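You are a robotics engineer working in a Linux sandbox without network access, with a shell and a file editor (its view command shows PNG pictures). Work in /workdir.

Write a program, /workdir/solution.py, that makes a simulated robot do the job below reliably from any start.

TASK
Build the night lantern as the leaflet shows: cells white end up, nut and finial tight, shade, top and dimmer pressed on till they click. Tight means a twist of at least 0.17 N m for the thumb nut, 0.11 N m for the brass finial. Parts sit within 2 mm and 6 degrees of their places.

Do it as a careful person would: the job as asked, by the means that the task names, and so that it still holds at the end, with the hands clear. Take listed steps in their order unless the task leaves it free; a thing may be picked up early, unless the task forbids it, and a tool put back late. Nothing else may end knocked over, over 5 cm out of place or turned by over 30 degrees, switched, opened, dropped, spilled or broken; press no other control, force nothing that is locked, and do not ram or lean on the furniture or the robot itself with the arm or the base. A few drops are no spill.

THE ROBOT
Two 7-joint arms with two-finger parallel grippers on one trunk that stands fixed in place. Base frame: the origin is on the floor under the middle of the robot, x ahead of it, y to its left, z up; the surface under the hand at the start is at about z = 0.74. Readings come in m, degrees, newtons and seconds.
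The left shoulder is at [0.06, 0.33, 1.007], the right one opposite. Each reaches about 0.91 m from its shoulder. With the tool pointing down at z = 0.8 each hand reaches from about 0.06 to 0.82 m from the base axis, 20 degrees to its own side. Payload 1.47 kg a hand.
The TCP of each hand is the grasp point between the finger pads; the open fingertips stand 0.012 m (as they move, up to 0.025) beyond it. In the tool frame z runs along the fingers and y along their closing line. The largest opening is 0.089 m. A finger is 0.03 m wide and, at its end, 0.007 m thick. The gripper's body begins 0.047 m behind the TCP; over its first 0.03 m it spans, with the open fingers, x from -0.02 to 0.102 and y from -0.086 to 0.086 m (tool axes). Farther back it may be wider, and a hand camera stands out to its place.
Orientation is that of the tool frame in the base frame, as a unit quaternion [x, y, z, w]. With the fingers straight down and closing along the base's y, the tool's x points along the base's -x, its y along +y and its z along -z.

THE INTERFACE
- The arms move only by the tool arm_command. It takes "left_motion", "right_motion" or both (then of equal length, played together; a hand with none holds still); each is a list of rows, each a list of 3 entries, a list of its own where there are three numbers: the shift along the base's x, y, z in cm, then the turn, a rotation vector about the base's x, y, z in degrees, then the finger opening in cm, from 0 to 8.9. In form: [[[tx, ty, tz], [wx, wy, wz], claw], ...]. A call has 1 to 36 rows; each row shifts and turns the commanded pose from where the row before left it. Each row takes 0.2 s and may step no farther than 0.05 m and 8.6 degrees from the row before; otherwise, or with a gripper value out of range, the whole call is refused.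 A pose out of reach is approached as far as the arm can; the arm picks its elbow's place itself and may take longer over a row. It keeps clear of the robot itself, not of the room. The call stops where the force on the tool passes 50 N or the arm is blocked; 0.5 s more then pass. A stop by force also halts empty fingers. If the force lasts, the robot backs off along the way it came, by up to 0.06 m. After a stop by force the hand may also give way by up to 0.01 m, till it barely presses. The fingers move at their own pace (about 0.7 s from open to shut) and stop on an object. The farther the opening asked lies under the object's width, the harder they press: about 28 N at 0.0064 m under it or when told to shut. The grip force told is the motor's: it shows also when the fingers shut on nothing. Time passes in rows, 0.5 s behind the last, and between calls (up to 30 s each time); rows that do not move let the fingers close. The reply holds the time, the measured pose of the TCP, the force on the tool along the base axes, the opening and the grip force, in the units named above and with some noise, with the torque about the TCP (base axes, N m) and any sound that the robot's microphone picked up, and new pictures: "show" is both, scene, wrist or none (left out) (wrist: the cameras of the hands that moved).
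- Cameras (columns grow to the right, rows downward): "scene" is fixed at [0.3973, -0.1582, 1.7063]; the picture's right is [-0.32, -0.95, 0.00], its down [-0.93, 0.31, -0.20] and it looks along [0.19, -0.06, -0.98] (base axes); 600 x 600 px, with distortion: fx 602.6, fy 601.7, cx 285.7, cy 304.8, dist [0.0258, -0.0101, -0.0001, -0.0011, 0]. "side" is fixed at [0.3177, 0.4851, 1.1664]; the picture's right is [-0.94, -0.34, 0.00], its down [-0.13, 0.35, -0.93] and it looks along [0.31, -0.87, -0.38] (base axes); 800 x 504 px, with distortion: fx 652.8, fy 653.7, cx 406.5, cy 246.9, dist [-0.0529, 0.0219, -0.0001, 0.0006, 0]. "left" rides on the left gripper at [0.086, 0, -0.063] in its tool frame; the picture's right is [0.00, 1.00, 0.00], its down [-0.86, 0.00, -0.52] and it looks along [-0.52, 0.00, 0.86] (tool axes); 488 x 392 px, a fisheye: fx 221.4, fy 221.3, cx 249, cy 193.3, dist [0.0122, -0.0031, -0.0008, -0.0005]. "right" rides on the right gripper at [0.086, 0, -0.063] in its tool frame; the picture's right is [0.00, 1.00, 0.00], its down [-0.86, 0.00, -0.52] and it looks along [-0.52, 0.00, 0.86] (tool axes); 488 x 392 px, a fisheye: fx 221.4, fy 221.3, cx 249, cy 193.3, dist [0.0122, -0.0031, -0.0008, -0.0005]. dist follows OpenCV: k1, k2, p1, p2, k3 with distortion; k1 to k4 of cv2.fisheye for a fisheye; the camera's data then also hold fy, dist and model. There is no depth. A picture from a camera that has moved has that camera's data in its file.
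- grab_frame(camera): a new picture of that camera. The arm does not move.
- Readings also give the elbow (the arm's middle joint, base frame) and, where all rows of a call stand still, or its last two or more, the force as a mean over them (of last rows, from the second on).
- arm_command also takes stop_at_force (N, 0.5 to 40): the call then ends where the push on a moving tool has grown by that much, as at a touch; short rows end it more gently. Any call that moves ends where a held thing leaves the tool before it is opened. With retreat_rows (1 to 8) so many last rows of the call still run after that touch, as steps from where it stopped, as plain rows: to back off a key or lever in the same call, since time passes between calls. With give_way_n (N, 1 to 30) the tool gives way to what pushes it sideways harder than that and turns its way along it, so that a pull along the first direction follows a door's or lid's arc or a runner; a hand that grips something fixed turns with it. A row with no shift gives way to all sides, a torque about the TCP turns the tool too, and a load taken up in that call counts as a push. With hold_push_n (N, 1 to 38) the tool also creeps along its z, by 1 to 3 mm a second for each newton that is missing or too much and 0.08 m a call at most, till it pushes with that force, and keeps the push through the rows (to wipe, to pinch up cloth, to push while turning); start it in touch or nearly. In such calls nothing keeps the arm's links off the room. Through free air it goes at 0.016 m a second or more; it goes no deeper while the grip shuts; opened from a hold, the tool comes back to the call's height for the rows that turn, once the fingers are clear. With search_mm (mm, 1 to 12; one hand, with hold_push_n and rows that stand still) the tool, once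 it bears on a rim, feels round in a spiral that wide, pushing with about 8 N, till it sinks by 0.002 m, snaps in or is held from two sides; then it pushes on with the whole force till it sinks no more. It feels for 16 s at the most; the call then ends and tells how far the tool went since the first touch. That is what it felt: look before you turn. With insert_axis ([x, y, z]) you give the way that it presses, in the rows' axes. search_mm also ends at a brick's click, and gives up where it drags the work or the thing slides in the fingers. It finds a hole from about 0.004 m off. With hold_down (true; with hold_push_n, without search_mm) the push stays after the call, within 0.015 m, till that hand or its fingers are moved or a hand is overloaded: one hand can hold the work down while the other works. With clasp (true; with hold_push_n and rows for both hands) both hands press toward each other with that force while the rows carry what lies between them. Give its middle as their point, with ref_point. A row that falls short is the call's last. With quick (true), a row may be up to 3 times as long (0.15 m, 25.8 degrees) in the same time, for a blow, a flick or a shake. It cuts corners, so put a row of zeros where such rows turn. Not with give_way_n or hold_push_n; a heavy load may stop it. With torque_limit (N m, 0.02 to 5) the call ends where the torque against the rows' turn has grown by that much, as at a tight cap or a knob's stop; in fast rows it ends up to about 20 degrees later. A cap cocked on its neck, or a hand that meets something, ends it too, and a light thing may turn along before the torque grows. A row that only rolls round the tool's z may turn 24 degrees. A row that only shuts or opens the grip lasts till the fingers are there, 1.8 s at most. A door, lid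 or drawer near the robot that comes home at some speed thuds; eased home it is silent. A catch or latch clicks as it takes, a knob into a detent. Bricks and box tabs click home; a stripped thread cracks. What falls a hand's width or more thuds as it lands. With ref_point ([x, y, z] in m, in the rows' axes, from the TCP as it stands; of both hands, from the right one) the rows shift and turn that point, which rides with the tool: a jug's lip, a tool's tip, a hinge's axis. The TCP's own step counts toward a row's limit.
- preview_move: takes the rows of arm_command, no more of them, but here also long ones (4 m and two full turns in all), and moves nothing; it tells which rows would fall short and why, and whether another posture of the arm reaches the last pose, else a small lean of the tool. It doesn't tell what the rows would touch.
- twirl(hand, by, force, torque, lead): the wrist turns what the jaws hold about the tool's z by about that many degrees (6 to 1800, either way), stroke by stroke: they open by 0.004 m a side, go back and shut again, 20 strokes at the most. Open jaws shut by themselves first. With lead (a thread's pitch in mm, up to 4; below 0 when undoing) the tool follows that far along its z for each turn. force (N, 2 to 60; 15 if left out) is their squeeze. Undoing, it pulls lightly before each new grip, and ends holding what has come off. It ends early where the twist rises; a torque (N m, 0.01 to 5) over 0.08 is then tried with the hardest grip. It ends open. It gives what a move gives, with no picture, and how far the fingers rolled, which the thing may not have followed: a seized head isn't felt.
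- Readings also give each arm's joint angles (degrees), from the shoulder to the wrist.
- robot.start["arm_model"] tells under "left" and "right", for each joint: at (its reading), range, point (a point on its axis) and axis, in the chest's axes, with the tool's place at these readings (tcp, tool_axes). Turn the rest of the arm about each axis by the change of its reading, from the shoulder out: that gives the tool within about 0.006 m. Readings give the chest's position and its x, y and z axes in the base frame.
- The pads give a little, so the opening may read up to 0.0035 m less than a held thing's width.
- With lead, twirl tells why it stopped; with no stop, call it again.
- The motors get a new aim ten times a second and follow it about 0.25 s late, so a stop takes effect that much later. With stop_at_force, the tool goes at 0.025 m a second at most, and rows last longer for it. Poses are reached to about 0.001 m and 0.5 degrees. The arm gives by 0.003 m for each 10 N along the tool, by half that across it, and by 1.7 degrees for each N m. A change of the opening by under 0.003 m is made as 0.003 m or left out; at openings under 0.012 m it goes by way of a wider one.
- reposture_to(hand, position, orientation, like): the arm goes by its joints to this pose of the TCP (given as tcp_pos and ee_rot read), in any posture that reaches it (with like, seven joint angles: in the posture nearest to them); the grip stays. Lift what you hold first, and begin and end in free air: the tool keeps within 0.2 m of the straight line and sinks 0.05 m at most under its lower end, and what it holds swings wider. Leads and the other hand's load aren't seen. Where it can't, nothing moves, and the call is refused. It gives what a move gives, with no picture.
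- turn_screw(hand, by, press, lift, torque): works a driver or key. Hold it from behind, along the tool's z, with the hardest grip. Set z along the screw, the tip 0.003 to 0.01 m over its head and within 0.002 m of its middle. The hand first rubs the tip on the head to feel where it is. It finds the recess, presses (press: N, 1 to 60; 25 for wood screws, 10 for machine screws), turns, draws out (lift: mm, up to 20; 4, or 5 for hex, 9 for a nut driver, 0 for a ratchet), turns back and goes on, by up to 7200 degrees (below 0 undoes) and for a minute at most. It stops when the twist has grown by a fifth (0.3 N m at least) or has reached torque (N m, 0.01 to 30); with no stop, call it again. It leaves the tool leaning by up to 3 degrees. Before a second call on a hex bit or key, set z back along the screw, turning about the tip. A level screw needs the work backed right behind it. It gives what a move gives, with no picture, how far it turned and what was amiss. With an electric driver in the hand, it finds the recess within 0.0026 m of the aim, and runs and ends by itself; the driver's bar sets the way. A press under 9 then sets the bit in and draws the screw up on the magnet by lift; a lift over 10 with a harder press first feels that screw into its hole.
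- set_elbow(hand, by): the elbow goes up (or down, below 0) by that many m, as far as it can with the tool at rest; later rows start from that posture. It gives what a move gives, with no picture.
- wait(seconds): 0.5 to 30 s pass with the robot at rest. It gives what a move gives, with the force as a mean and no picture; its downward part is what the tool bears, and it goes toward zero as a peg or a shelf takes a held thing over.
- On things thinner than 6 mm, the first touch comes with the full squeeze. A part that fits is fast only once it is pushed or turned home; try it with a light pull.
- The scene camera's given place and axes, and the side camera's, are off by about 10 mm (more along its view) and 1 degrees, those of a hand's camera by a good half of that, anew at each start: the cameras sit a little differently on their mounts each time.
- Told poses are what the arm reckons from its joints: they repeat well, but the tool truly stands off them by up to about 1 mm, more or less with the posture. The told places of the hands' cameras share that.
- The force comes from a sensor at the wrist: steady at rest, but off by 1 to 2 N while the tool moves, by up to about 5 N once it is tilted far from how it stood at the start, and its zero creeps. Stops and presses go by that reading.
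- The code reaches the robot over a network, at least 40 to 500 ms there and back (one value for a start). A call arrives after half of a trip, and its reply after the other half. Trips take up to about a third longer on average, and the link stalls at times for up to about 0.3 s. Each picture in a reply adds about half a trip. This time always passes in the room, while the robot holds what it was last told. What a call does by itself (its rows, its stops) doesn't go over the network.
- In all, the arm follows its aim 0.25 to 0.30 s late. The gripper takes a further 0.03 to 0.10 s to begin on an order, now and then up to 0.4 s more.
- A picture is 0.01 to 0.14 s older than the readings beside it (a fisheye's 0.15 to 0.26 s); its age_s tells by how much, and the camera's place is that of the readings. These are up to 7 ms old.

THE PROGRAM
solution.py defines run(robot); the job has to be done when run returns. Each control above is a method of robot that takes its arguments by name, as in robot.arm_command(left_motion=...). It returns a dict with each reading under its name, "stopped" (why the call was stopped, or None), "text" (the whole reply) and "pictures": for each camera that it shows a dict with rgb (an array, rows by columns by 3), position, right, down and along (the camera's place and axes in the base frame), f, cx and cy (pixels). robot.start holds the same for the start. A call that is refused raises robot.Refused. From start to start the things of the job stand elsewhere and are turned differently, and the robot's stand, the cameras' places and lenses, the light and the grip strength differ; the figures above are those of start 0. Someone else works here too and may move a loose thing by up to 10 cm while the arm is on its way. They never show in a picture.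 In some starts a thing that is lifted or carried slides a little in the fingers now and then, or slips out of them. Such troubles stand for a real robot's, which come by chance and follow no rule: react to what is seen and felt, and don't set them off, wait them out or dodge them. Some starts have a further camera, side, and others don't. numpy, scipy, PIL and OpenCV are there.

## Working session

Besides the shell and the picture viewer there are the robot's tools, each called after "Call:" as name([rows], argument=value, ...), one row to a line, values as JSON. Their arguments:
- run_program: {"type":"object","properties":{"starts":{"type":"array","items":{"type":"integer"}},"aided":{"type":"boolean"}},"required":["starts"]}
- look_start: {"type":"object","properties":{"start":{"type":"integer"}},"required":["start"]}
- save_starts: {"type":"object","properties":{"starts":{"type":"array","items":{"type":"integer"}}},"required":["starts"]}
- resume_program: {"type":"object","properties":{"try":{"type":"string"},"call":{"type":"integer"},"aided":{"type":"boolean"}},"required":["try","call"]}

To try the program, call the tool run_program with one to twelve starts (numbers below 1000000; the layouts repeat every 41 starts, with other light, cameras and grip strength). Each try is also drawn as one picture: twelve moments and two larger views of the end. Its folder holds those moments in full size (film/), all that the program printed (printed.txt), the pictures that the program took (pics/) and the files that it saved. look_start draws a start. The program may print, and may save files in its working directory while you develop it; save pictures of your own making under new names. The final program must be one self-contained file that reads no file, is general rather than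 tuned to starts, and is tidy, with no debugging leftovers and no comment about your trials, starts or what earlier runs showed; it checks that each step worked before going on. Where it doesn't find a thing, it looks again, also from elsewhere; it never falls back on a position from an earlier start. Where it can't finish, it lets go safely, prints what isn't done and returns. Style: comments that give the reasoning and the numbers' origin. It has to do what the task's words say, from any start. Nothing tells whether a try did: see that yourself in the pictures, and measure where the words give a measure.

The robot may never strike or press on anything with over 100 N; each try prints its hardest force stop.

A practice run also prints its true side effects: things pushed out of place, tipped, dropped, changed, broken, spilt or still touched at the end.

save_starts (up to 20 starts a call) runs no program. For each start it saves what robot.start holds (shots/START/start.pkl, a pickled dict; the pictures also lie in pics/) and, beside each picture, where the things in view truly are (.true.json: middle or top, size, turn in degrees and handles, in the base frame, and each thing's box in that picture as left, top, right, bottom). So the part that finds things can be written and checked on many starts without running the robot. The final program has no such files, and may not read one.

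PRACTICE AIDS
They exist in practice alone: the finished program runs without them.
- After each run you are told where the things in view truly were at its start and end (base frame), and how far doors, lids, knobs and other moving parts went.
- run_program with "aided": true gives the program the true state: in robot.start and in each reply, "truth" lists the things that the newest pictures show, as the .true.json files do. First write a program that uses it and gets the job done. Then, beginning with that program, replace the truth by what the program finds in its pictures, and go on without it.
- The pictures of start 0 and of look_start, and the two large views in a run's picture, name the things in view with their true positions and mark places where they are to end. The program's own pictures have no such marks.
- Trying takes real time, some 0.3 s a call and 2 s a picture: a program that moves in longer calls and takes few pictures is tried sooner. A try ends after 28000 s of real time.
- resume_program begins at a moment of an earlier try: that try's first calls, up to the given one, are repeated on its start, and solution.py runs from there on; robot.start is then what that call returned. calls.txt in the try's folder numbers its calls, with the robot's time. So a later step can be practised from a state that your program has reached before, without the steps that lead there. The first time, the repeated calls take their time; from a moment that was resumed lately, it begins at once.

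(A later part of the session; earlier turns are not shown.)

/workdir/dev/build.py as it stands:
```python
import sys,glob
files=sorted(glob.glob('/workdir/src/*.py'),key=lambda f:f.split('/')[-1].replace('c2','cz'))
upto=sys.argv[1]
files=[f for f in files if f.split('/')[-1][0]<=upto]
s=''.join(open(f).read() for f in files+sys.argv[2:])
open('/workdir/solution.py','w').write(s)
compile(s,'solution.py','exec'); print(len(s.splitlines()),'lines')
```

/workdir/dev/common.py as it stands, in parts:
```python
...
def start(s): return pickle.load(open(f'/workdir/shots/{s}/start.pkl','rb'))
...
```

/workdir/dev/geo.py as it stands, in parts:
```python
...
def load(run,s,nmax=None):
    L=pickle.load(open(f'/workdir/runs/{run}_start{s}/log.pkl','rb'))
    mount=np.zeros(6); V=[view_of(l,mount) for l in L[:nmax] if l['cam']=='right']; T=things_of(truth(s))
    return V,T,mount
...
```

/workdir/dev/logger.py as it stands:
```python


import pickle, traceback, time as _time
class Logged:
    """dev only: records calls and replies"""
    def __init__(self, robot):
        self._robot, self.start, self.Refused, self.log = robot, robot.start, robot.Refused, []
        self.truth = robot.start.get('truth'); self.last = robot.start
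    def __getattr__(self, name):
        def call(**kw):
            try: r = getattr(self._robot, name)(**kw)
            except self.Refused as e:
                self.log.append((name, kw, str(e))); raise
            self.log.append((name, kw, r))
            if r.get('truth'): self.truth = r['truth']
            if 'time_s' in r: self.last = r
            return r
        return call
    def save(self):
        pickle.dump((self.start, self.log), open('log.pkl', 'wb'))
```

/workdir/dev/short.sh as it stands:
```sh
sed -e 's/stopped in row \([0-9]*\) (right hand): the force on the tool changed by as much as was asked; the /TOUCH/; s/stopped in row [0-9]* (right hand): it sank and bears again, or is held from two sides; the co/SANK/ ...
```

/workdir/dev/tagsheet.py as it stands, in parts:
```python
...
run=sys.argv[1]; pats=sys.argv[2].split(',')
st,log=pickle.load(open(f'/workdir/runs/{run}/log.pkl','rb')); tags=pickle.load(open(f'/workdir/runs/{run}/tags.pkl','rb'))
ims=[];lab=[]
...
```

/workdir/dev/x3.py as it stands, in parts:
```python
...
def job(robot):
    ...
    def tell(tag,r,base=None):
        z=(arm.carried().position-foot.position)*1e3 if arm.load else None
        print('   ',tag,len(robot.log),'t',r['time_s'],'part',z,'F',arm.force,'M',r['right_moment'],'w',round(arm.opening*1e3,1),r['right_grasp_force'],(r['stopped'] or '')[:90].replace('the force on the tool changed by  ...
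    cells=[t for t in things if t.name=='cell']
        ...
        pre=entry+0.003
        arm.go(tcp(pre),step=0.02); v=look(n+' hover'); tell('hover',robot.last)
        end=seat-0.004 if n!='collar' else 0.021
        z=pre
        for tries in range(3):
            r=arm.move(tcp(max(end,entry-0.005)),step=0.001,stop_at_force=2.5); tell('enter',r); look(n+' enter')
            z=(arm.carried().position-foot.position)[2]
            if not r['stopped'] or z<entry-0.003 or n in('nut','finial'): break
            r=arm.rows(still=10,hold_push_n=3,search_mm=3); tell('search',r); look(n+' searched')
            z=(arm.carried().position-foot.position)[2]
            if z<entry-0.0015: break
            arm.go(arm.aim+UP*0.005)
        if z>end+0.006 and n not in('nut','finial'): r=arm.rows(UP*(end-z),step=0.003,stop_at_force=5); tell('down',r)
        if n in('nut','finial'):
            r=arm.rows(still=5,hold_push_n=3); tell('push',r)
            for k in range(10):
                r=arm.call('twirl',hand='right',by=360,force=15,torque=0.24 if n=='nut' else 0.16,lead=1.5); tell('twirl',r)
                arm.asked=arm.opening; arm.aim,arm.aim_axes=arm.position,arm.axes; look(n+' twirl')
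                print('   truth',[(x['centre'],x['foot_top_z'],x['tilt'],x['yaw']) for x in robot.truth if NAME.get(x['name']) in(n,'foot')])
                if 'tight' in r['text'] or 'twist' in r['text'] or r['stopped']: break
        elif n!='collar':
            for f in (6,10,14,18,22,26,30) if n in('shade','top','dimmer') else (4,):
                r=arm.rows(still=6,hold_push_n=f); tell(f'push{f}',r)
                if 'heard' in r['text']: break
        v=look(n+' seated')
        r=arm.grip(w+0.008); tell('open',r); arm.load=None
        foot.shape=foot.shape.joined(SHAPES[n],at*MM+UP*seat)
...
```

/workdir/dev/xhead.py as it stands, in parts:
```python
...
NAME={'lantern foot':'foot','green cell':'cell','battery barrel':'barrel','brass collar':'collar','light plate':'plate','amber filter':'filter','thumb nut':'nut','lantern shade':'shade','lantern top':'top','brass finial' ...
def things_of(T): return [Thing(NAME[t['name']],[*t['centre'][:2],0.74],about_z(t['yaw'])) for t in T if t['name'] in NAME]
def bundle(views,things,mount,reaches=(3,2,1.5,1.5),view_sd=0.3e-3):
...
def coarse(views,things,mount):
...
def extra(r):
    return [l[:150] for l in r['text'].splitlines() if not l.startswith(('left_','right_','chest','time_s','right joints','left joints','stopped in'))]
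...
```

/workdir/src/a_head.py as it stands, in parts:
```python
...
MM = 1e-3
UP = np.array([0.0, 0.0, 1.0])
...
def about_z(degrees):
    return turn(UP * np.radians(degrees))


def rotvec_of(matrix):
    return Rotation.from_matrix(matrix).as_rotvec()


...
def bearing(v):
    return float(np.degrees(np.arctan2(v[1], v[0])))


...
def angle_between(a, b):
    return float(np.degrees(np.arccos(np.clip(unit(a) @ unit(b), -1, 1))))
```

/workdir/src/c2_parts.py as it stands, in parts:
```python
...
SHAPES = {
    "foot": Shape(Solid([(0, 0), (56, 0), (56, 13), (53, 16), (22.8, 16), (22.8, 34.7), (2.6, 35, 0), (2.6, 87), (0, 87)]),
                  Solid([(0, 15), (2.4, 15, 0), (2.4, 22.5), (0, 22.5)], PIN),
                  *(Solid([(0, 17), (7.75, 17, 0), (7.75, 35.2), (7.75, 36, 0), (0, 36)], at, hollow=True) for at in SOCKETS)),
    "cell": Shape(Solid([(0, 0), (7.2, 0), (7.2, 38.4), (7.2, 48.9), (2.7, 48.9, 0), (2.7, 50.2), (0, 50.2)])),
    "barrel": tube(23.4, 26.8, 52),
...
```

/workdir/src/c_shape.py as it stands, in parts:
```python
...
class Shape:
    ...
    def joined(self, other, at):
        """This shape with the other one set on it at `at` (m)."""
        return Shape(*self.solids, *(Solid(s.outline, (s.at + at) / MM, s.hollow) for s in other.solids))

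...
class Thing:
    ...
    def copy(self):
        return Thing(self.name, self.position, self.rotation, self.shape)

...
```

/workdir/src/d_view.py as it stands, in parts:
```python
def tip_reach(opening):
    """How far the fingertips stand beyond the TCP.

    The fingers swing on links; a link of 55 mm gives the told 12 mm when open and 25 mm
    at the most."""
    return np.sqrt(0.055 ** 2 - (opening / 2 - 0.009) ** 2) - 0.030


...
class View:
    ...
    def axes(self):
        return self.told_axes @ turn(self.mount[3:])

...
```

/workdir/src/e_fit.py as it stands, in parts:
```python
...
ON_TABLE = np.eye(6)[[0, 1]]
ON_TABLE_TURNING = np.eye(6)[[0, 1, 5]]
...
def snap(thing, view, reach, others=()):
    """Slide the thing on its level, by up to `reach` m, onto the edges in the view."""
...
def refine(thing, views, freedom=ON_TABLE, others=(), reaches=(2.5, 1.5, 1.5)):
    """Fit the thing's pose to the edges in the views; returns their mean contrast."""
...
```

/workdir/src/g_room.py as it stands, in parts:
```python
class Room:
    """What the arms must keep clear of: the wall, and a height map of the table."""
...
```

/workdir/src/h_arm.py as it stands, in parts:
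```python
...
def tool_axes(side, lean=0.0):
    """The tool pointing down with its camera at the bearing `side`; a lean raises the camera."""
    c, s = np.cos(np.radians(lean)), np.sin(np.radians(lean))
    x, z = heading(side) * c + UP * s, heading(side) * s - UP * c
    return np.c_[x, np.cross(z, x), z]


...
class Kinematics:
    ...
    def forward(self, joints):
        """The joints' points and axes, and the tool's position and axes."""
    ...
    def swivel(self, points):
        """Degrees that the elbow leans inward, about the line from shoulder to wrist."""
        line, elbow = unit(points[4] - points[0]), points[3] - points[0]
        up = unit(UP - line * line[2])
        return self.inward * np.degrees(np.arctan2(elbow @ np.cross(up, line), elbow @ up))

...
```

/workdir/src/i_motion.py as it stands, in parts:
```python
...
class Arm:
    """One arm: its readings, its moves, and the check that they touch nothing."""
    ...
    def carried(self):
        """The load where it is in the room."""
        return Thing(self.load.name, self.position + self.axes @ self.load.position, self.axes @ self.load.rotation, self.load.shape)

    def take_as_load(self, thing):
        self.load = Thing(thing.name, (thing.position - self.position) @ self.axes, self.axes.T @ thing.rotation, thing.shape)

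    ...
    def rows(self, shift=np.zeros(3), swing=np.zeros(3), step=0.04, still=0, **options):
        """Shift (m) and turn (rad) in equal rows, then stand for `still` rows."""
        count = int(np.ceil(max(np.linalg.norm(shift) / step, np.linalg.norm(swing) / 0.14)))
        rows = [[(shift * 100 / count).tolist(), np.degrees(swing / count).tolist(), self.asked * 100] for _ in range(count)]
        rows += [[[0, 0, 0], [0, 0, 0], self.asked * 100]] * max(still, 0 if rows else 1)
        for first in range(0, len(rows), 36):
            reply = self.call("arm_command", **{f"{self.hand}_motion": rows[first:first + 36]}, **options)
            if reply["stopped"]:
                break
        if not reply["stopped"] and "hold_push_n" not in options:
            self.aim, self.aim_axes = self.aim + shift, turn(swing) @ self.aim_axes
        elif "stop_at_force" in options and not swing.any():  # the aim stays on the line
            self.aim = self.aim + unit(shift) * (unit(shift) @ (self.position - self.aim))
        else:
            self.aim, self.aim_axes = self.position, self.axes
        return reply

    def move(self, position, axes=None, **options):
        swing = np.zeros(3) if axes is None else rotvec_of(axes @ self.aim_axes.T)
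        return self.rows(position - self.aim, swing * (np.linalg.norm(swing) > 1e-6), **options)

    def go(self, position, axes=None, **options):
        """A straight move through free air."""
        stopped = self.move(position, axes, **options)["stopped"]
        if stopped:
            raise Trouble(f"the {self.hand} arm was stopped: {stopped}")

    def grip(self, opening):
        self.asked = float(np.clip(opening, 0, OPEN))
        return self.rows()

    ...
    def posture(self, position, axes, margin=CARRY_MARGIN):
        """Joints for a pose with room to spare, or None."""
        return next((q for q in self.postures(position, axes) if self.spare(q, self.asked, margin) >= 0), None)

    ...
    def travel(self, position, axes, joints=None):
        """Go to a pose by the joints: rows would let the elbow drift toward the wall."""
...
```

View /workdir/view/a.png

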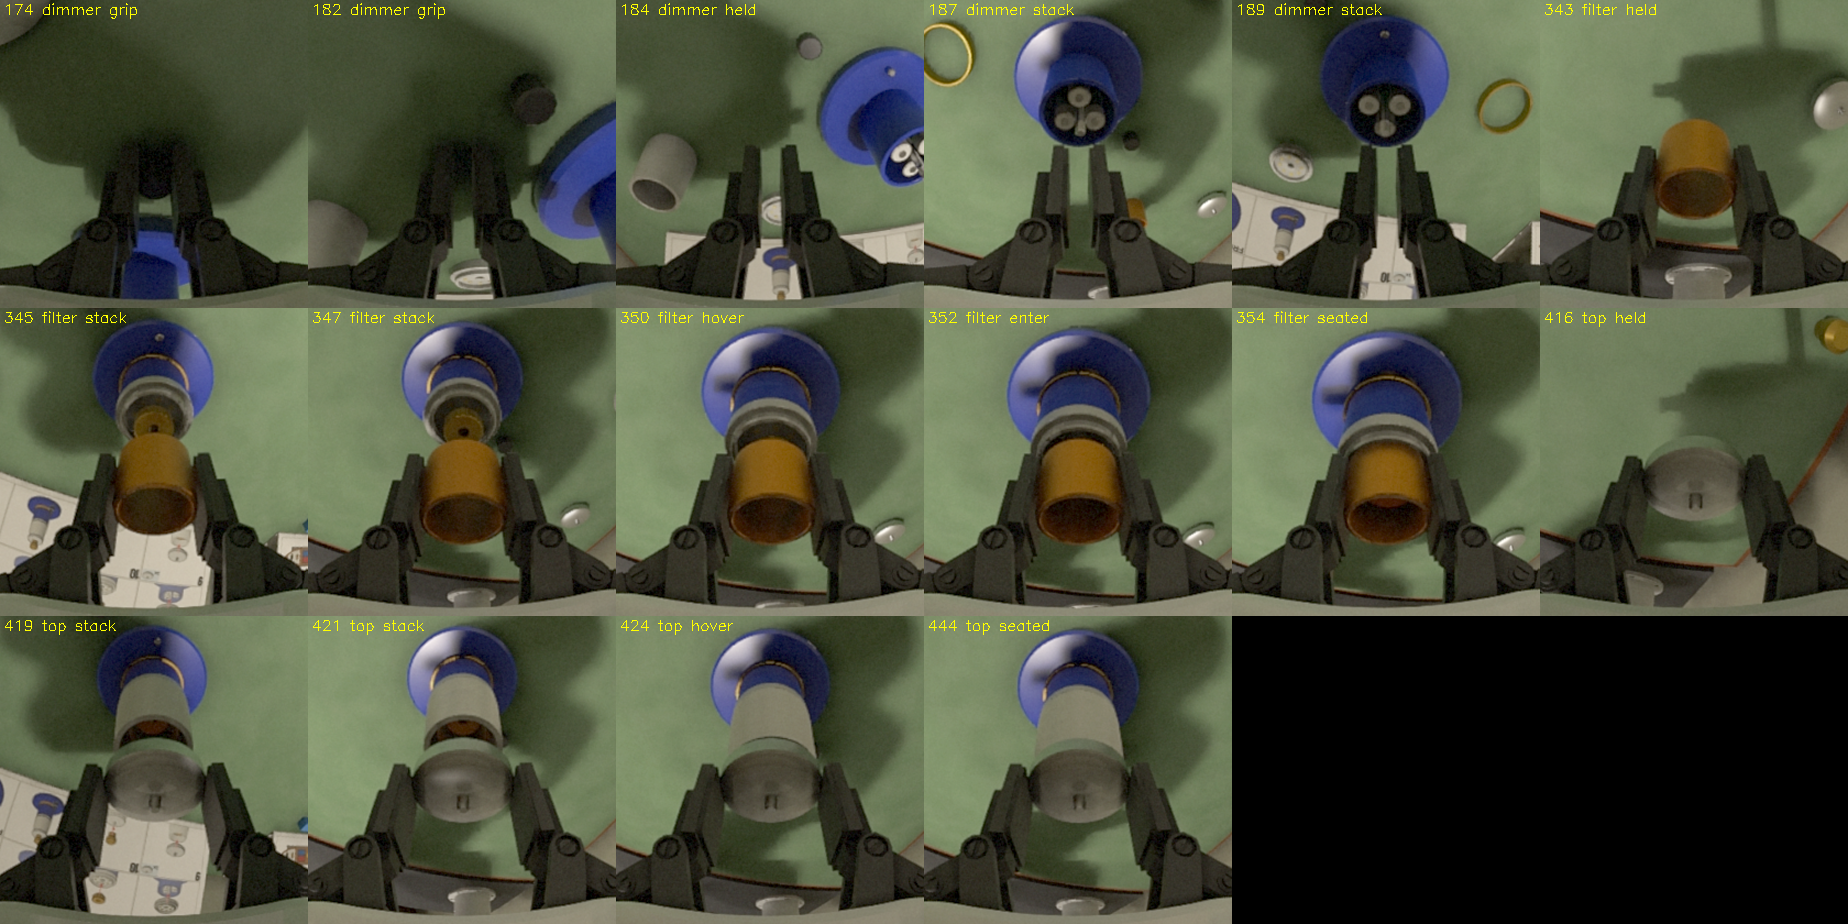

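```bash
cd /workdir; cat > dev/x4.py <<'EOF'

SPEC=dict(foot=(45.6,21,0,0),barrel=(53.6,32,16,35),collar=(60,2,16,68),plate=(54,2,68,87),nut=(24.6,8,77,87))
def job(robot):
    room=Room(); arm=Arm(robot,'right',room); left=Arm(robot,'left',room); arm.other,left.other=left,arm
    T=robot.start['truth']; room.wall=-0.5
    room.things=things=things_of(T); foot=things[0]
    tags=[]
    def look(tag):
        v=arm.look(); tags.append((tag,len(robot.log))); pickle.dump(tags,open('tags.pkl','wb')); return v
    def tell(tag,r,base=None):
        z=(arm.carried().position-foot.position)*1e3 if arm.load else None
        print('   ',tag,len(robot.log),'t',r['time_s'],'part',z,'F',arm.force,'M',r['right_moment'],'w',round(arm.opening*1e3,1),r['right_grasp_force'],(r['stopped'] or '')[:90].replace('the force on the tool changed by as much as was asked; the c','TOUCH'),extra(r))
    def truth(n): print('   truth',[(x['centre'],x['foot_top_z'],x['tilt'],x['yaw']) for x in robot.truth if NAME.get(x['name']) in(n,'foot')])
    left.travel(np.array([0.33,0.42,1.08]),tool_axes(270))
    views=[]
    for x,y,z,side,lean in [(.42,-.33,1.0,180,0),(.62,-.1,0.98,230,15),(.45,-.05,0.92,280,-10),(.42,-.25,0.9,340,10),(.55,-.3,0.92,30,0),(.45,-.15,0.92,110,0)]:
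        arm.travel(np.array([x,y,z]),tool_axes(side,lean)); views.append(look('survey'))
    coarse(views,things,arm.mount); print('rms',bundle(views,things,arm.mount),arm.mount*1e3)
    def over(t,ax):
        hover=t.position+UP*(t.shape.height+0.05+(0.03 if arm.load else 0))-ax[:,0]*0.086
        while arm.posture(hover,ax) is None and hover[2]<1: hover[2]+=0.01; hover+=ax[:,0]*0.005
        arm.travel(hover,ax); v=look(t.name+' over')
        others=[u for u in things if u is not t]; p0=t.position.copy()
        snap(t,v,0.003,others); c=refine(t,[v],ON_TABLE_TURNING if t is foot else ON_TABLE,others); print('   look',t.name,(t.position-p0)*1e3,c)
    def pick(t):
        w,tips,seat,entry=np.array(SPEC[t.name])*MM; opening=w+0.012; arm.grip(opening); ax=tool_axes(20)
        over(t,ax); p=t.position+UP*(tips+tip_reach(w))
        arm.travel(p+UP*(t.shape.height-tips+0.025),ax); arm.go(p); r=arm.grip(0)
        t.position=t.position-arm.axes[:,1]*((t.position-arm.position)@arm.axes[:,1]); t.position[2]=0.74
        arm.take_as_load(t); things.remove(t); tell('grip',r); arm.go(arm.aim+UP*0.08); look(t.name+' held'); tell('held',robot.last)
    def put(p):
        arm.travel(p+UP*0.08-ax@arm.load.position,ax); arm.go(arm.aim-UP*0.074); r=arm.rows(-UP*0.01,step=0.0015,stop_at_force=4); tell('put',r)
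        t=arm.carried(); t.position[2]=0.74; t.rotation=about_z(bearing(t.rotation[:,0])); things.append(t); arm.grip(arm.opening+0.012); arm.load=None; arm.go(arm.aim+UP*0.1); return t
    ax=tool_axes(20)
    pick(foot); foot=put(np.array([0.565,-0.08,0.74])); over(foot,ax); truth('foot')
    def tcp(z,off=(0,0)): return foot.position+UP*z-ax@arm.load.position+ax@np.r_[off,0]*MM
    def tilt():
        v=look('tilt'); h=arm.carried(); h0=h.copy(); F=np.vstack([np.c_[arm.axes.T[[0,2]],np.zeros((2,3))],np.r_[0,0,0,arm.axes[:,1]]])
        c=refine(h,[v],F,[],(4,3,2,1.5,1.5)); print('   in hand',(h.middle-h0.middle)@arm.axes*1e3,'tilt',np.degrees(rotvec_of(h.rotation@h0.rotation.T))@arm.axes,c)
    def zz(): return (arm.carried().position-foot.position)[2]
    for n,offs in (('barrel',[(1.5,0)]),('collar',[(1.3,0),(-1.3,0.5),(0.3,1.3)]),('plate',[(-1.8,0)]),('nut',[(1.5,1)])):
        w,tips,seat,entry=np.array(SPEC[n])*MM; t=next(t for t in things if t.name==n); print(n); pick(t); over(foot,ax)
        arm.travel(tcp(0.115),ax)
        for k,off in enumerate(offs):
            print('  offset',off)
            arm.go(tcp(entry+0.003,off),ax,step=0.02); tilt()
            r=arm.move(tcp(entry-0.004,off),step=0.001,stop_at_force=2.5); tell('enter',r); tilt()
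            r=arm.rows(still=3,hold_push_n=3); tell('push',r); tilt()
            if zz()>entry-0.003 or n=='collar' and zz()>entry-0.012:
                r=arm.rows(still=10,hold_push_n=3,search_mm=3); tell('search',r); tilt()
            if k<len(offs)-1:
                if zz()>0.045: r=arm.rows(UP*(0.045-zz()),step=0.002,stop_at_force=5); tell('down',r); tilt()
                arm.go(arm.aim+UP*(entry+0.008-zz()),step=0.01)
        truth(n)
        if n!='nut':
            end=0.021 if n=='collar' else seat-0.003
            if zz()>end+0.004: r=arm.rows(UP*(end-zz()),step=0.003,stop_at_force=5); tell('down',r)
            arm.grip(w+0.008); arm.load=None; foot.shape=foot.shape.joined(SHAPES[n],UP*seat); arm.go(np.r_[arm.position[:2],0.88])
    def roll(deg,step=23,**kw):
        n=int(np.ceil(abs(deg)/step)); z=arm.axes[:,2]
        r=arm.call('arm_command',right_motion=[[[0,0,0],(z*deg/n).tolist(),arm.asked*100]]*n,**kw); arm.aim,arm.aim_axes=arm.position,arm.axes
        print('      q',arm.joints,'swivel',round(arm.model.swivel(arm.model.forward(arm.joints)[0])),'tilt',round(angle_between(arm.axes[:,2],-UP),1)); return r
    print(arm.joints)
    tell('roll',roll(165-arm.joints[6],hold_push_n=3,torque_limit=0.12))
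    tell('pull',arm.rows(UP*0.004,step=0.0007,stop_at_force=3))
    for k in range(9):
        tell('open',arm.grip(w+0.008))
        tell('back',roll(-160-arm.joints[6]))
        tell('shut',arm.grip(0))
        r=roll(320,torque_limit=0.12,**({'hold_push_n':3} if k%2==0 else {})); tell('roll',r)
        if r['stopped']: break
    look('stop'); truth('nut')
    arm.grip(w+0.008); roll(-100-arm.joints[6]); tell('zero',arm.rows(still=4)); arm.grip(0)
    for k in range(14):
        roll(5); r=arm.rows(still=3); tell('step',r); 
        if k%3==2: look('step'); truth('nut')
        if abs(r['right_moment'][2])>0.3: break
    for k in range(8):
        r=roll(5,step=1,hold_push_n=12); tell('pstep',r); r=arm.rows(still=3); tell('rest',r)
        if k%2: look('step'); truth('nut')
        if abs(r['right_moment'][2])>0.33: break
    arm.grip(w+0.008); arm.go(arm.aim+UP*0.05)
EOF
python3 dev/build.py i dev/logger.py dev/xhead.py dev/x4.py
```

```text
926 lines
```

Call:
run_program(starts=[18], aided=true)

```text
start 18: the program ran to its end; ended at 82 s after 51 calls; force stops 0; side effects: none; picture: runs/011_start18/film.png
truly, at the start (base frame, m): lantern foot middle [0.577, -0.163, 0.783], turned -92.0 degrees; green cell middle [0.351, -0.098, 0.765], turned -108.0 degrees; green cell middle [0.47, -0.14, 0.765], turned -76.0 degrees; green cell middle [0.369, -0.149, 0.765], turned 63.0 degrees; battery barrel middle [0.482, 0.06, 0.766], turned -161.0 degrees; brass collar middle [0.428, -0.081, 0.746], turned -1.0 degrees; light plate middle [0.712, -0.163, 0.747], turned 90.0 degrees; amber filter middle [0.418, -0.21, 0.757], turned -86.0 degrees; thumb nut middle [0.384, -0.274, 0.748], turned 91.0 degrees; lantern shade middle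 [0.62, -0.418, 0.766], turned -28.0 degrees; lantern top middle [0.525, -0.31, 0.753], turned 9.0 degrees; brass finial middle [0.638, -0.257, 0.754], turned 49.0 degrees; dimmer cap middle [0.56, 0.037, 0.747], turned -163.0 degrees; anchor winch middle [0.475, 0.165, 0.747], turned -90.0 degrees; foremast middle [0.575, 0.165, 0.771], turned -90.0 degrees; deck crane middle [0.475, 0.25, 0.755], turned -90.0 degrees
truly, at the end (base frame, m): lantern foot middle [0.565, -0.081, 0.783], turned -92.0 degrees; green cell middle [0.351, -0.098, 0.765], turned -108.0 degrees; green cell middle [0.47, -0.14, 0.765], turned -76.0 degrees; green cell middle [0.369, -0.149, 0.765], turned 63.0 degrees; battery barrel middle [0.566, -0.081, 0.782], turned -161.0 degrees; brass collar middle [0.428, -0.081, 0.746], turned -1.0 degrees; light plate middle [0.712, -0.163, 0.747], turned 90.0 degrees; amber filter middle [0.418, -0.21, 0.757], turned -86.0 degrees; thumb nut middle [0.384, -0.274, 0.748], turned 91.0 degrees; lantern shade middle [0.62, -0.418, 0.766], turned -28.0 degrees; lantern top middle [0.525, -0.31, 0.753], turned 9.0 degrees; brass finial middle [0.638, -0.257, 0.754], turned 49.0 degrees; dimmer cap middle [0.56, 0.037, 0.747], turned -163.0 degrees; anchor winch middle [0.475, 0.165, 0.747], turned -90.0 degrees; foremast middle [0.575, 0.165, 0.771], turned -90.0 degrees; crane tower middle [0.475, 0.33, 0.755], turned -90.0 degrees
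 4.18]
   look foot [-0.42  0.38  0.  ] 0.40850555896759033
    grip 19 t 33.8 part [0. 0. 0.] F [ 0.  -0.1 -0.2] M [-0.1, -0.07, 0.1] w 45.6 28.4  []
    held 21 t 37.5 part [ 0.2  0.8 79.9] F [-0.2 -0.4 -8.1] M [0.06, -0.02, 0.0] w 45.6 27.7  []
    put 24 t 42.4 part [-12.8  82.3  -0.2] F [-0.3 -0.5 -8.2] M [0.07, -0.03, 0.01] w 45.6 28.0 stopped in row 7 (right hand): the force on the tool changed by as much as was asked; the  []
   look foot [0.25 0.34 0.  ] 0.38776716589927673
   truth [([0.565, -0.081, 0.783], [0.74, 0.827], 0, -92.0)]
barrel
   look barrel [-0.31 -0.4   0.  ] 0.41404780745506287
    grip 34 t 55.8 part [-82.32 140.89  -0.  ] F [ 0.3 -0.1  0.1] M [0.02, 0.04, 0.0] w 53.6 27.6  []
    held 36 t 57.9 part [-82.82 140.29  80.  ] F [-0.1 -0.3 -0.7] M [0.05, -0.01, 0.0] w 53.6 27.5  []
   look foot [ 0.18 -0.33  0.  ] 0.39737457036972046
  offset (1.5, 0)
   in hand [-0.12 -0.    0.22] tilt [-0.    0.07  0.  ] 0.28924599289894104
    enter 42 t 69.0 part [ 1.33  0.44 33.5 ] F [ 0.   0.1 -0.4] M [-0.02, 0.0, 0.0] w 53.6 28.2 stopped in row 8 (right hand): the force on the tool changed by as much as was asked; the  []
   in hand [-0.43 -0.   -0.23] tilt [-0.   -0.49 -0.  ] 0.2780023515224457
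    push 44 t 71.5 part [ 1.22  0.12 30.  ] F [-0.6 -0.1 -0.1] M [0.02, 0.03, 0.01] w 53.6 27.7  []
   in hand [-0.32  0.   -0.26] tilt [ 0.   -0.39 -0.  ] 0.3019220232963562
   truth [([0.565, -0.081, 0.783], [0.74, 0.827], 0, -92.0), ([0.566, -0.081, 0.796], [0.769, 0.822], 0, -161.0)]
    down 46 t 74.8 part [ 1.23  0.24 16.  ] F [-0.6 -0.6  0.4] M [0.06, 0.01, 0.01] w 53.6 27.1 stopped in row 6 (right hand): the force on the tool changed by as much as was asked; the  []
collar
   look collar [-0.26 -0.48 -0.  ] 0.3979349434375763
Traceback (most recent call last):
  File "solution.py", line 842, in run
    try: job(robot)
         ~~~^^^^^^^
  File "solution.py", line 886, in job
    w,tips,seat,entry=np.array(SPEC[n])*MM; t=next(t for t in things if t.name==n); print(n); pick(t); over(foot,ax)
                                                                                              ~~~~^^^
  File "solution.py", line 872, in pick
    arm.travel(p+UP*(t.shape.height-tips+0.025),ax); arm.go(p); r=arm.grip(0)
    ~~~~~~~~~~^^^^^^^^^^^^^^^^^^^^^^^^^^^^^^^^^^^^^
  File "solution.py", line 759, in travel
    raise Trouble(f"the {self.hand} hand has no room at {position.round(3)}")
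<run_path>.Trouble: the right hand has no room at [ 0.43 -0.08  0.8 ]
```

```bash
cd /workdir; sh dev/short.sh runs/011_start18/printed.txt | cut -c1-230
```

```text
rms 0.2969597525739059 [ 4.03 5.45 5.63 3.58 -1.23 4.18]
 look foot [-0.42 0.38 0. ] 0.40850555896759033
 grip 19 t 33.8 part [0. 0. 0.] F [ 0. -0.1 -0.2] M [-0.1, -0.07, 0.1] w 45.6 28.4 []
 held 21 t 37.5 part [ 0.2 0.8 79.9] F [-0.2 -0.4 -8.1] M [0.06, -0.02, 0.0] w 45.6 27.7 []
 put 24 t 42.4 part [-12.8 82.3 -0.2] F [-0.3 -0.5 -8.2] M [0.07, -0.03, 0.01] w 45.6 28.0 TOUCH []
 look foot [0.25 0.34 0. ] 0.38776716589927673
 truth [([0.565, -0.081, 0.783], [0.74, 0.827], 0, -92.0)]
barrel
 look barrel [-0.31 -0.4 0. ] 0.41404780745506287
 grip 34 t 55.8 part [-82.32 140.89 -0. ] F [ 0.3 -0.1 0.1] M [0.02, 0.04, 0.0] w 53.6 27.6 []
 held 36 t 57.9 part [-82.82 140.29 80. ] F [-0.1 -0.3 -0.7] M [0.05, -0.01, 0.0] w 53.6 27.5 []
 look foot [ 0.18 -0.33 0. ] 0.39737457036972046
 offset (1.5, 0)
 in hand [-0.12 -0. 0.22] tilt [-0. 0.07 0. ] 0.28924599289894104
 enter 42 t 69.0 part [ 1.33 0.44 33.5 ] F [ 0. 0.1 -0.4] M [-0.02, 0.0, 0.0] w 53.6 28.2 TOUCH []
 in hand [-0.43 -0. -0.23] tilt [-0. -0.49 -0. ] 0.2780023515224457
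 push 44 t 71.5 part [ 1.22 0.12 30. ] F [-0.6 -0.1 -0.1] M [0.02, 0.03, 0.01] w 53.6 27.7 []
 in hand [-0.32 0. -0.26] tilt [ 0. -0.39 -0. ] 0.3019220232963562
 truth [([0.565, -0.081, 0.783], [0.74, 0.827], 0, -92.0), ([0.566, -0.081, 0.796], [0.769, 0.822], 0, -161.0)]
 down 46 t 74.8 part [ 1.23 0.24 16. ] F [-0.6 -0.6 0.4] M [0.06, 0.01, 0.01] w 53.6 27.1 TOUCH []
collar
 look collar [-0.26 -0.48 -0. ] 0.3979349434375763
Traceback (most recent call last):
 File "solution.py", line 842, in run
 try: job(robot)
 ~~~^^^^^^^
 File "solution.py", line 886, in job
 w,tips,seat,entry=np.array(SPEC[n])*MM; t=next(t for t in things if t.name==n); print(n); pick(t); over(foot,ax)
 ~~~~^^^
 File "solution.py", line 872, in pick
 arm.travel(p+UP*(t.shape.height-tips+0.025),ax); arm.go(p); r=arm.grip(0)
 ~~~~~~~~~~^^^^^^^^^^^^^^^^^^^^^^^^^^^^^^^^^^^^^
 File "solution.py", line 759, in travel
 raise Trouble(f"the {self.hand} hand has no room at {position.round(3)}")
<run_path>.Trouble: the right hand has no room at [ 0.43 -0.08 0.8 ]
```

```bash
cd /workdir; ls; ls src dev runs; wc -l src/*.py dev/*.py
```

```text
dev
pics
runs
shots
solution.py
src
start0
view
dev:
armfit.py
base0.py
build.py
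common.py
drift.py
geo.json
geo.py
geofit.pkl
geofit.py
kin.py
logger.py
rings.py
sheet.py
short.sh
showlog.py
side.py
t_ik.py
tagsheet.py
x1.py
x2.py
x3.py
x4.py
xhead.py
zoom.py

runs:
003_start0
004_start10
004_start19
004_start26
005_start16
006_start16
007_start19
008_start19
009_start19
010_start11
010_start16
010_start18
011_start18

src:
a_head.py
c2_parts.py
c_shape.py
d_view.py
e_fit.py
g_room.py
h_arm.py
i_motion.py
   41 src/a_head.py
   25 src/c2_parts.py
  134 src/c_shape.py
  109 src/d_view.py
  111 src/e_fit.py
   52 src/g_room.py
  130 src/h_arm.py
  168 src/i_motion.py
   27 dev/armfit.py
   33 dev/base0.py
    7 dev/build.py
   27 dev/common.py
   22 dev/drift.py
   95 dev/geo.py
   33 dev/geofit.py
   16 dev/kin.py
   20 dev/logger.py
   24 dev/rings.py
   15 dev/sheet.py
   19 dev/showlog.py
   28 dev/side.py
   14 dev/t_ik.py
   10 dev/tagsheet.py
  143 dev/x1.py
   18 dev/x2.py
   96 dev/x3.py
   82 dev/x4.py
   54 dev/xhead.py
   11 dev/zoom.py
 1564 total
```

```bash
cd /workdir; cat src/a_head.py src/c_shape.py src/c2_parts.py
```

```text
import numpy as np
import cv2
from scipy.spatial.transform import Rotation

MM = 1e-3
UP = np.array([0.0, 0.0, 1.0])
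TABLE_Z = 0.74  # told height of the table; the camera fit is tied to it


def unit(v):
    return v / (np.linalg.norm(v, axis=-1, keepdims=True) + 1e-12)


def turn(rotvec):
    """Rotation matrix of a rotation vector in radians."""
    return cv2.Rodrigues(np.asarray(rotvec, float))[0]


def about_z(degrees):
    return turn(UP * np.radians(degrees))


def rotvec_of(matrix):
    return Rotation.from_matrix(matrix).as_rotvec()


def wrap(degrees, period=360.0):
    return (degrees + period / 2) % period - period / 2


def bearing(v):
    return float(np.degrees(np.arctan2(v[1], v[0])))


def heading(degrees):
    return about_z(degrees)[:, 0]


def angle_between(a, b):
    return float(np.degrees(np.arccos(np.clip(unit(a) @ unit(b), -1, 1))))


class Solid:
    """A body of revolution about an upright axis through `at` (mm).

    `outline` is its half section as (radius, height) in mm, running outward along the
    bottom, up the outside and back over the top. A third entry 0 marks a corner that
    shows no edge. A hollow solid is a hole cut out of the others."""
    CELL = 0.25 * MM  # grid of the inside test

    def __init__(self, outline, at=(0, 0, 0), hollow=False):
        self.outline = outline
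        self.points = np.array([p[:2] for p in outline], float) * MM
        self.rings = [q for p, q in zip(outline, self.points) if p[0] > 0 and len(p) == 2]
        self.at = np.array(at, float) * MM
        self.hollow = hollow
        columns, rows = (self.points.max(0) / self.CELL).astype(int) + 8
        mask = np.zeros((rows + 4, columns), np.uint8)
        corners = np.round((self.points / self.CELL + [0, 4]) * 16).astype(np.int32)
        cv2.fillPoly(mask, [corners], 1, shift=4)
        # Half a millimetre is shaved off, so that a ray that only grazes is not hidden.
        shave = cv2.dilate if hollow else cv2.erode
        self.mask = shave(mask, np.ones((5, 5), np.uint8)) > 0

    def contains(self, points):
        r = np.hypot(points[..., 0] - self.at[0], points[..., 1] - self.at[1])
        column = np.minimum(r / self.CELL + 0.5, self.mask.shape[1] - 1).astype(int)
        row = np.clip((points[..., 2] - self.at[2]) / self.CELL + 4.5, 0, self.mask.shape[0] - 1).astype(int)
        return self.mask[row, column]

    def edges(self, eye, spacing):
        """Points and tangents of the rims and of the outline as seen from `eye`."""
        points, tangents = [], []
        for r, z in self.rings:
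            a = np.linspace(0, 2 * np.pi, max(12, int(2 * np.pi * r / spacing)), endpoint=False)
            points.append(np.c_[r * np.cos(a), r * np.sin(a), np.full(len(a), z)])
            tangents.append(np.c_[-np.sin(a), np.cos(a), np.zeros(len(a))])
        eye = eye - self.at
        for (r0, z0), (r1, z1) in zip(self.points, self.points[1:]):
            if self.hollow or z1 - z0 < 3 * MM or r0 == 0:
                continue
            # The two lines of a cone along which the rays from the eye graze it.
            c = (r0 + (r1 - r0) / (z1 - z0) * (eye[2] - z0)) / (np.hypot(*eye[:2]) + 1e-9)
            if abs(c) > 0.9:
                continue
            count = max(1, int((z1 - z0) / spacing))
            s = (np.arange(count)[:, None] + 0.5) / count
            for a in np.arctan2(eye[1], eye[0]) + np.array([1, -1]) * np.arccos(c):
                low = np.array([r0 * np.cos(a), r0 * np.sin(a), z0])
                high = np.array([r1 * np.cos(a), r1 * np.sin(a), z1])
                points.append(low + s * (high - low))
                tangents.append(np.tile(unit(high - low), (count, 1)))
        if not points:
            return np.zeros((0, 3)), np.zeros((0, 3))
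        return np.vstack(points) + self.at, np.vstack(tangents)


class Shape:
    """A part's form: solids with a common origin in the middle of its underside."""

    def __init__(self, *solids):
        self.solids = solids
        self.radius = max(s.points[:, 0].max() + np.hypot(*s.at[:2]) for s in solids)
        self.height = max(s.points[:, 1].max() + s.at[2] for s in solids)
        self.skin = np.vstack([s.edges(UP, 4 * MM)[0] for s in solids])  # points round its rims

    def joined(self, other, at):
        """This shape with the other one set on it at `at` (m)."""
        return Shape(*self.solids, *(Solid(s.outline, (s.at + at) / MM, s.hollow) for s in other.solids))

    def contains(self, points):
        inside = np.zeros(points.shape[:-1], bool)
        for solid in self.solids:
            inside = inside & ~solid.contains(points) if solid.hollow else inside | solid.contains(points)
        return inside

    def edges(self, eye, spacing):
        found = [s.edges(eye, spacing) for s in self.solids]
        return np.vstack([f[0] for f in found]), np.vstack([f[1] for f in found])


class Thing:
    """A shape at a pose in the base frame."""

    def __init__(self, name, position, rotation=None, shape=None):
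        self.name = name
        self.shape = shape or SHAPES[name]
        self.position = np.array(position, float)
        self.rotation = np.eye(3) if rotation is None else np.array(rotation, float)

    @property
    def axis(self):
        return self.rotation[:, 2]

    @property
    def middle(self):
        return self.position + self.axis * self.shape.height / 2

    @property
    def bound(self):
        return np.hypot(self.shape.radius, self.shape.height / 2)

    @property
    def tilt(self):
        return angle_between(self.axis, UP)

    def copy(self):
        return Thing(self.name, self.position, self.rotation, self.shape)

    def local(self, points):
        return (points - self.position) @ self.rotation

    def placed(self, points):
        return points @ self.rotation.T + self.position

    def move(self, step):
        """Shift by step[:3] and turn about the middle by step[3:]."""
        middle = self.middle
        self.rotation = turn(step[3:]) @ self.rotation
        self.position = middle + step[:3] - self.axis * self.shape.height / 2

    def hides(self, points, eye):
        """Which of the points this thing hides from the eye."""
        ray = unit(eye - points)
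        along = np.einsum("ij,ij->i", self.middle - points, ray)
        miss = np.linalg.norm(points + ray * along[:, None] - self.middle, axis=1)
        near = (miss < self.bound) & (along > -self.bound)
        hidden = np.zeros(len(points), bool)
        if near.any():
            steps = np.arange(-self.bound, self.bound, 1.2 * MM)  # the thinnest wall is 2.4 mm
            t = np.clip(along[near, None] + steps, 0.6 * MM, np.linalg.norm(eye - points[near], axis=1)[:, None])
            walk = self.local(points[near])[:, None] + t[..., None] * (ray[near] @ self.rotation)[:, None]
            hidden[near] = self.shape.contains(walk).any(1)
        return hidden


# The kit. Outer sizes are the parts' own; rims, bores and steps were measured from
# pictures at close range and are good to about 0.2 mm.
def tube(inner, outer, height):
    return Shape(Solid([(inner, 0), (outer, 0), (outer, height), (inner, height)]))


PIN = heading(-90) * 44.0  # the dimmer's pin on the foot, mm
SOCKETS = [heading(90 + 120 * k) * 12.1 for k in range(3)]  # one lies opposite the pin
SHAPES = {
    "foot": Shape(Solid([(0, 0), (56, 0), (56, 13), (53, 16), (22.8, 16), (22.8, 34.7), (2.6, 35, 0), (2.6, 87), (0, 87)]),
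                  Solid([(0, 15), (2.4, 15, 0), (2.4, 22.5), (0, 22.5)], PIN),
                  *(Solid([(0, 17), (7.75, 17, 0), (7.75, 35.2), (7.75, 36, 0), (0, 36)], at, hollow=True) for at in SOCKETS)),
    "cell": Shape(Solid([(0, 0), (7.2, 0), (7.2, 38.4), (7.2, 48.9), (2.7, 48.9, 0), (2.7, 50.2), (0, 50.2)])),
    "barrel": tube(23.4, 26.8, 52),
    "dimmer": Shape(Solid([(0, 0), (8.4, 0), (8.4, 14.3), (0, 15)])),
    "collar": tube(27.4, 30, 11.9),
    "plate": Shape(Solid([(3.4, 0), (27, 0), (27, 8.3), (22.4, 8), (22.6, 13.7), (20, 13.6), (19.9, 8.2), (3.4, 8)])),
    "nut": Shape(Solid([(3.6, 0), (7, 0), (7, 6, 0), (12.3, 6), (12.3, 15.8), (3.6, 16)])),
    "filter": tube(15.9, 18.85, 34),
    "shade": Shape(Solid([(23.2, 0), (27, 0), (26.3, 18, 0), (25, 36, 0), (23.6, 52), (20.05, 52)])),
    "top": Shape(Solid([(0, 0), (19.7, 0), (19.7, 6, 0), (25, 6), (25, 14), (15, 17, 0), (2.3, 18.5, 0), (2.3, 26), (0, 26)])),
    "finial": Shape(Solid([(0, 0), (9, 0), (9, 12, 0), (12.5, 15.3), (12.5, 23.9), (8, 28.2), (0, 28.2)])),
}
```

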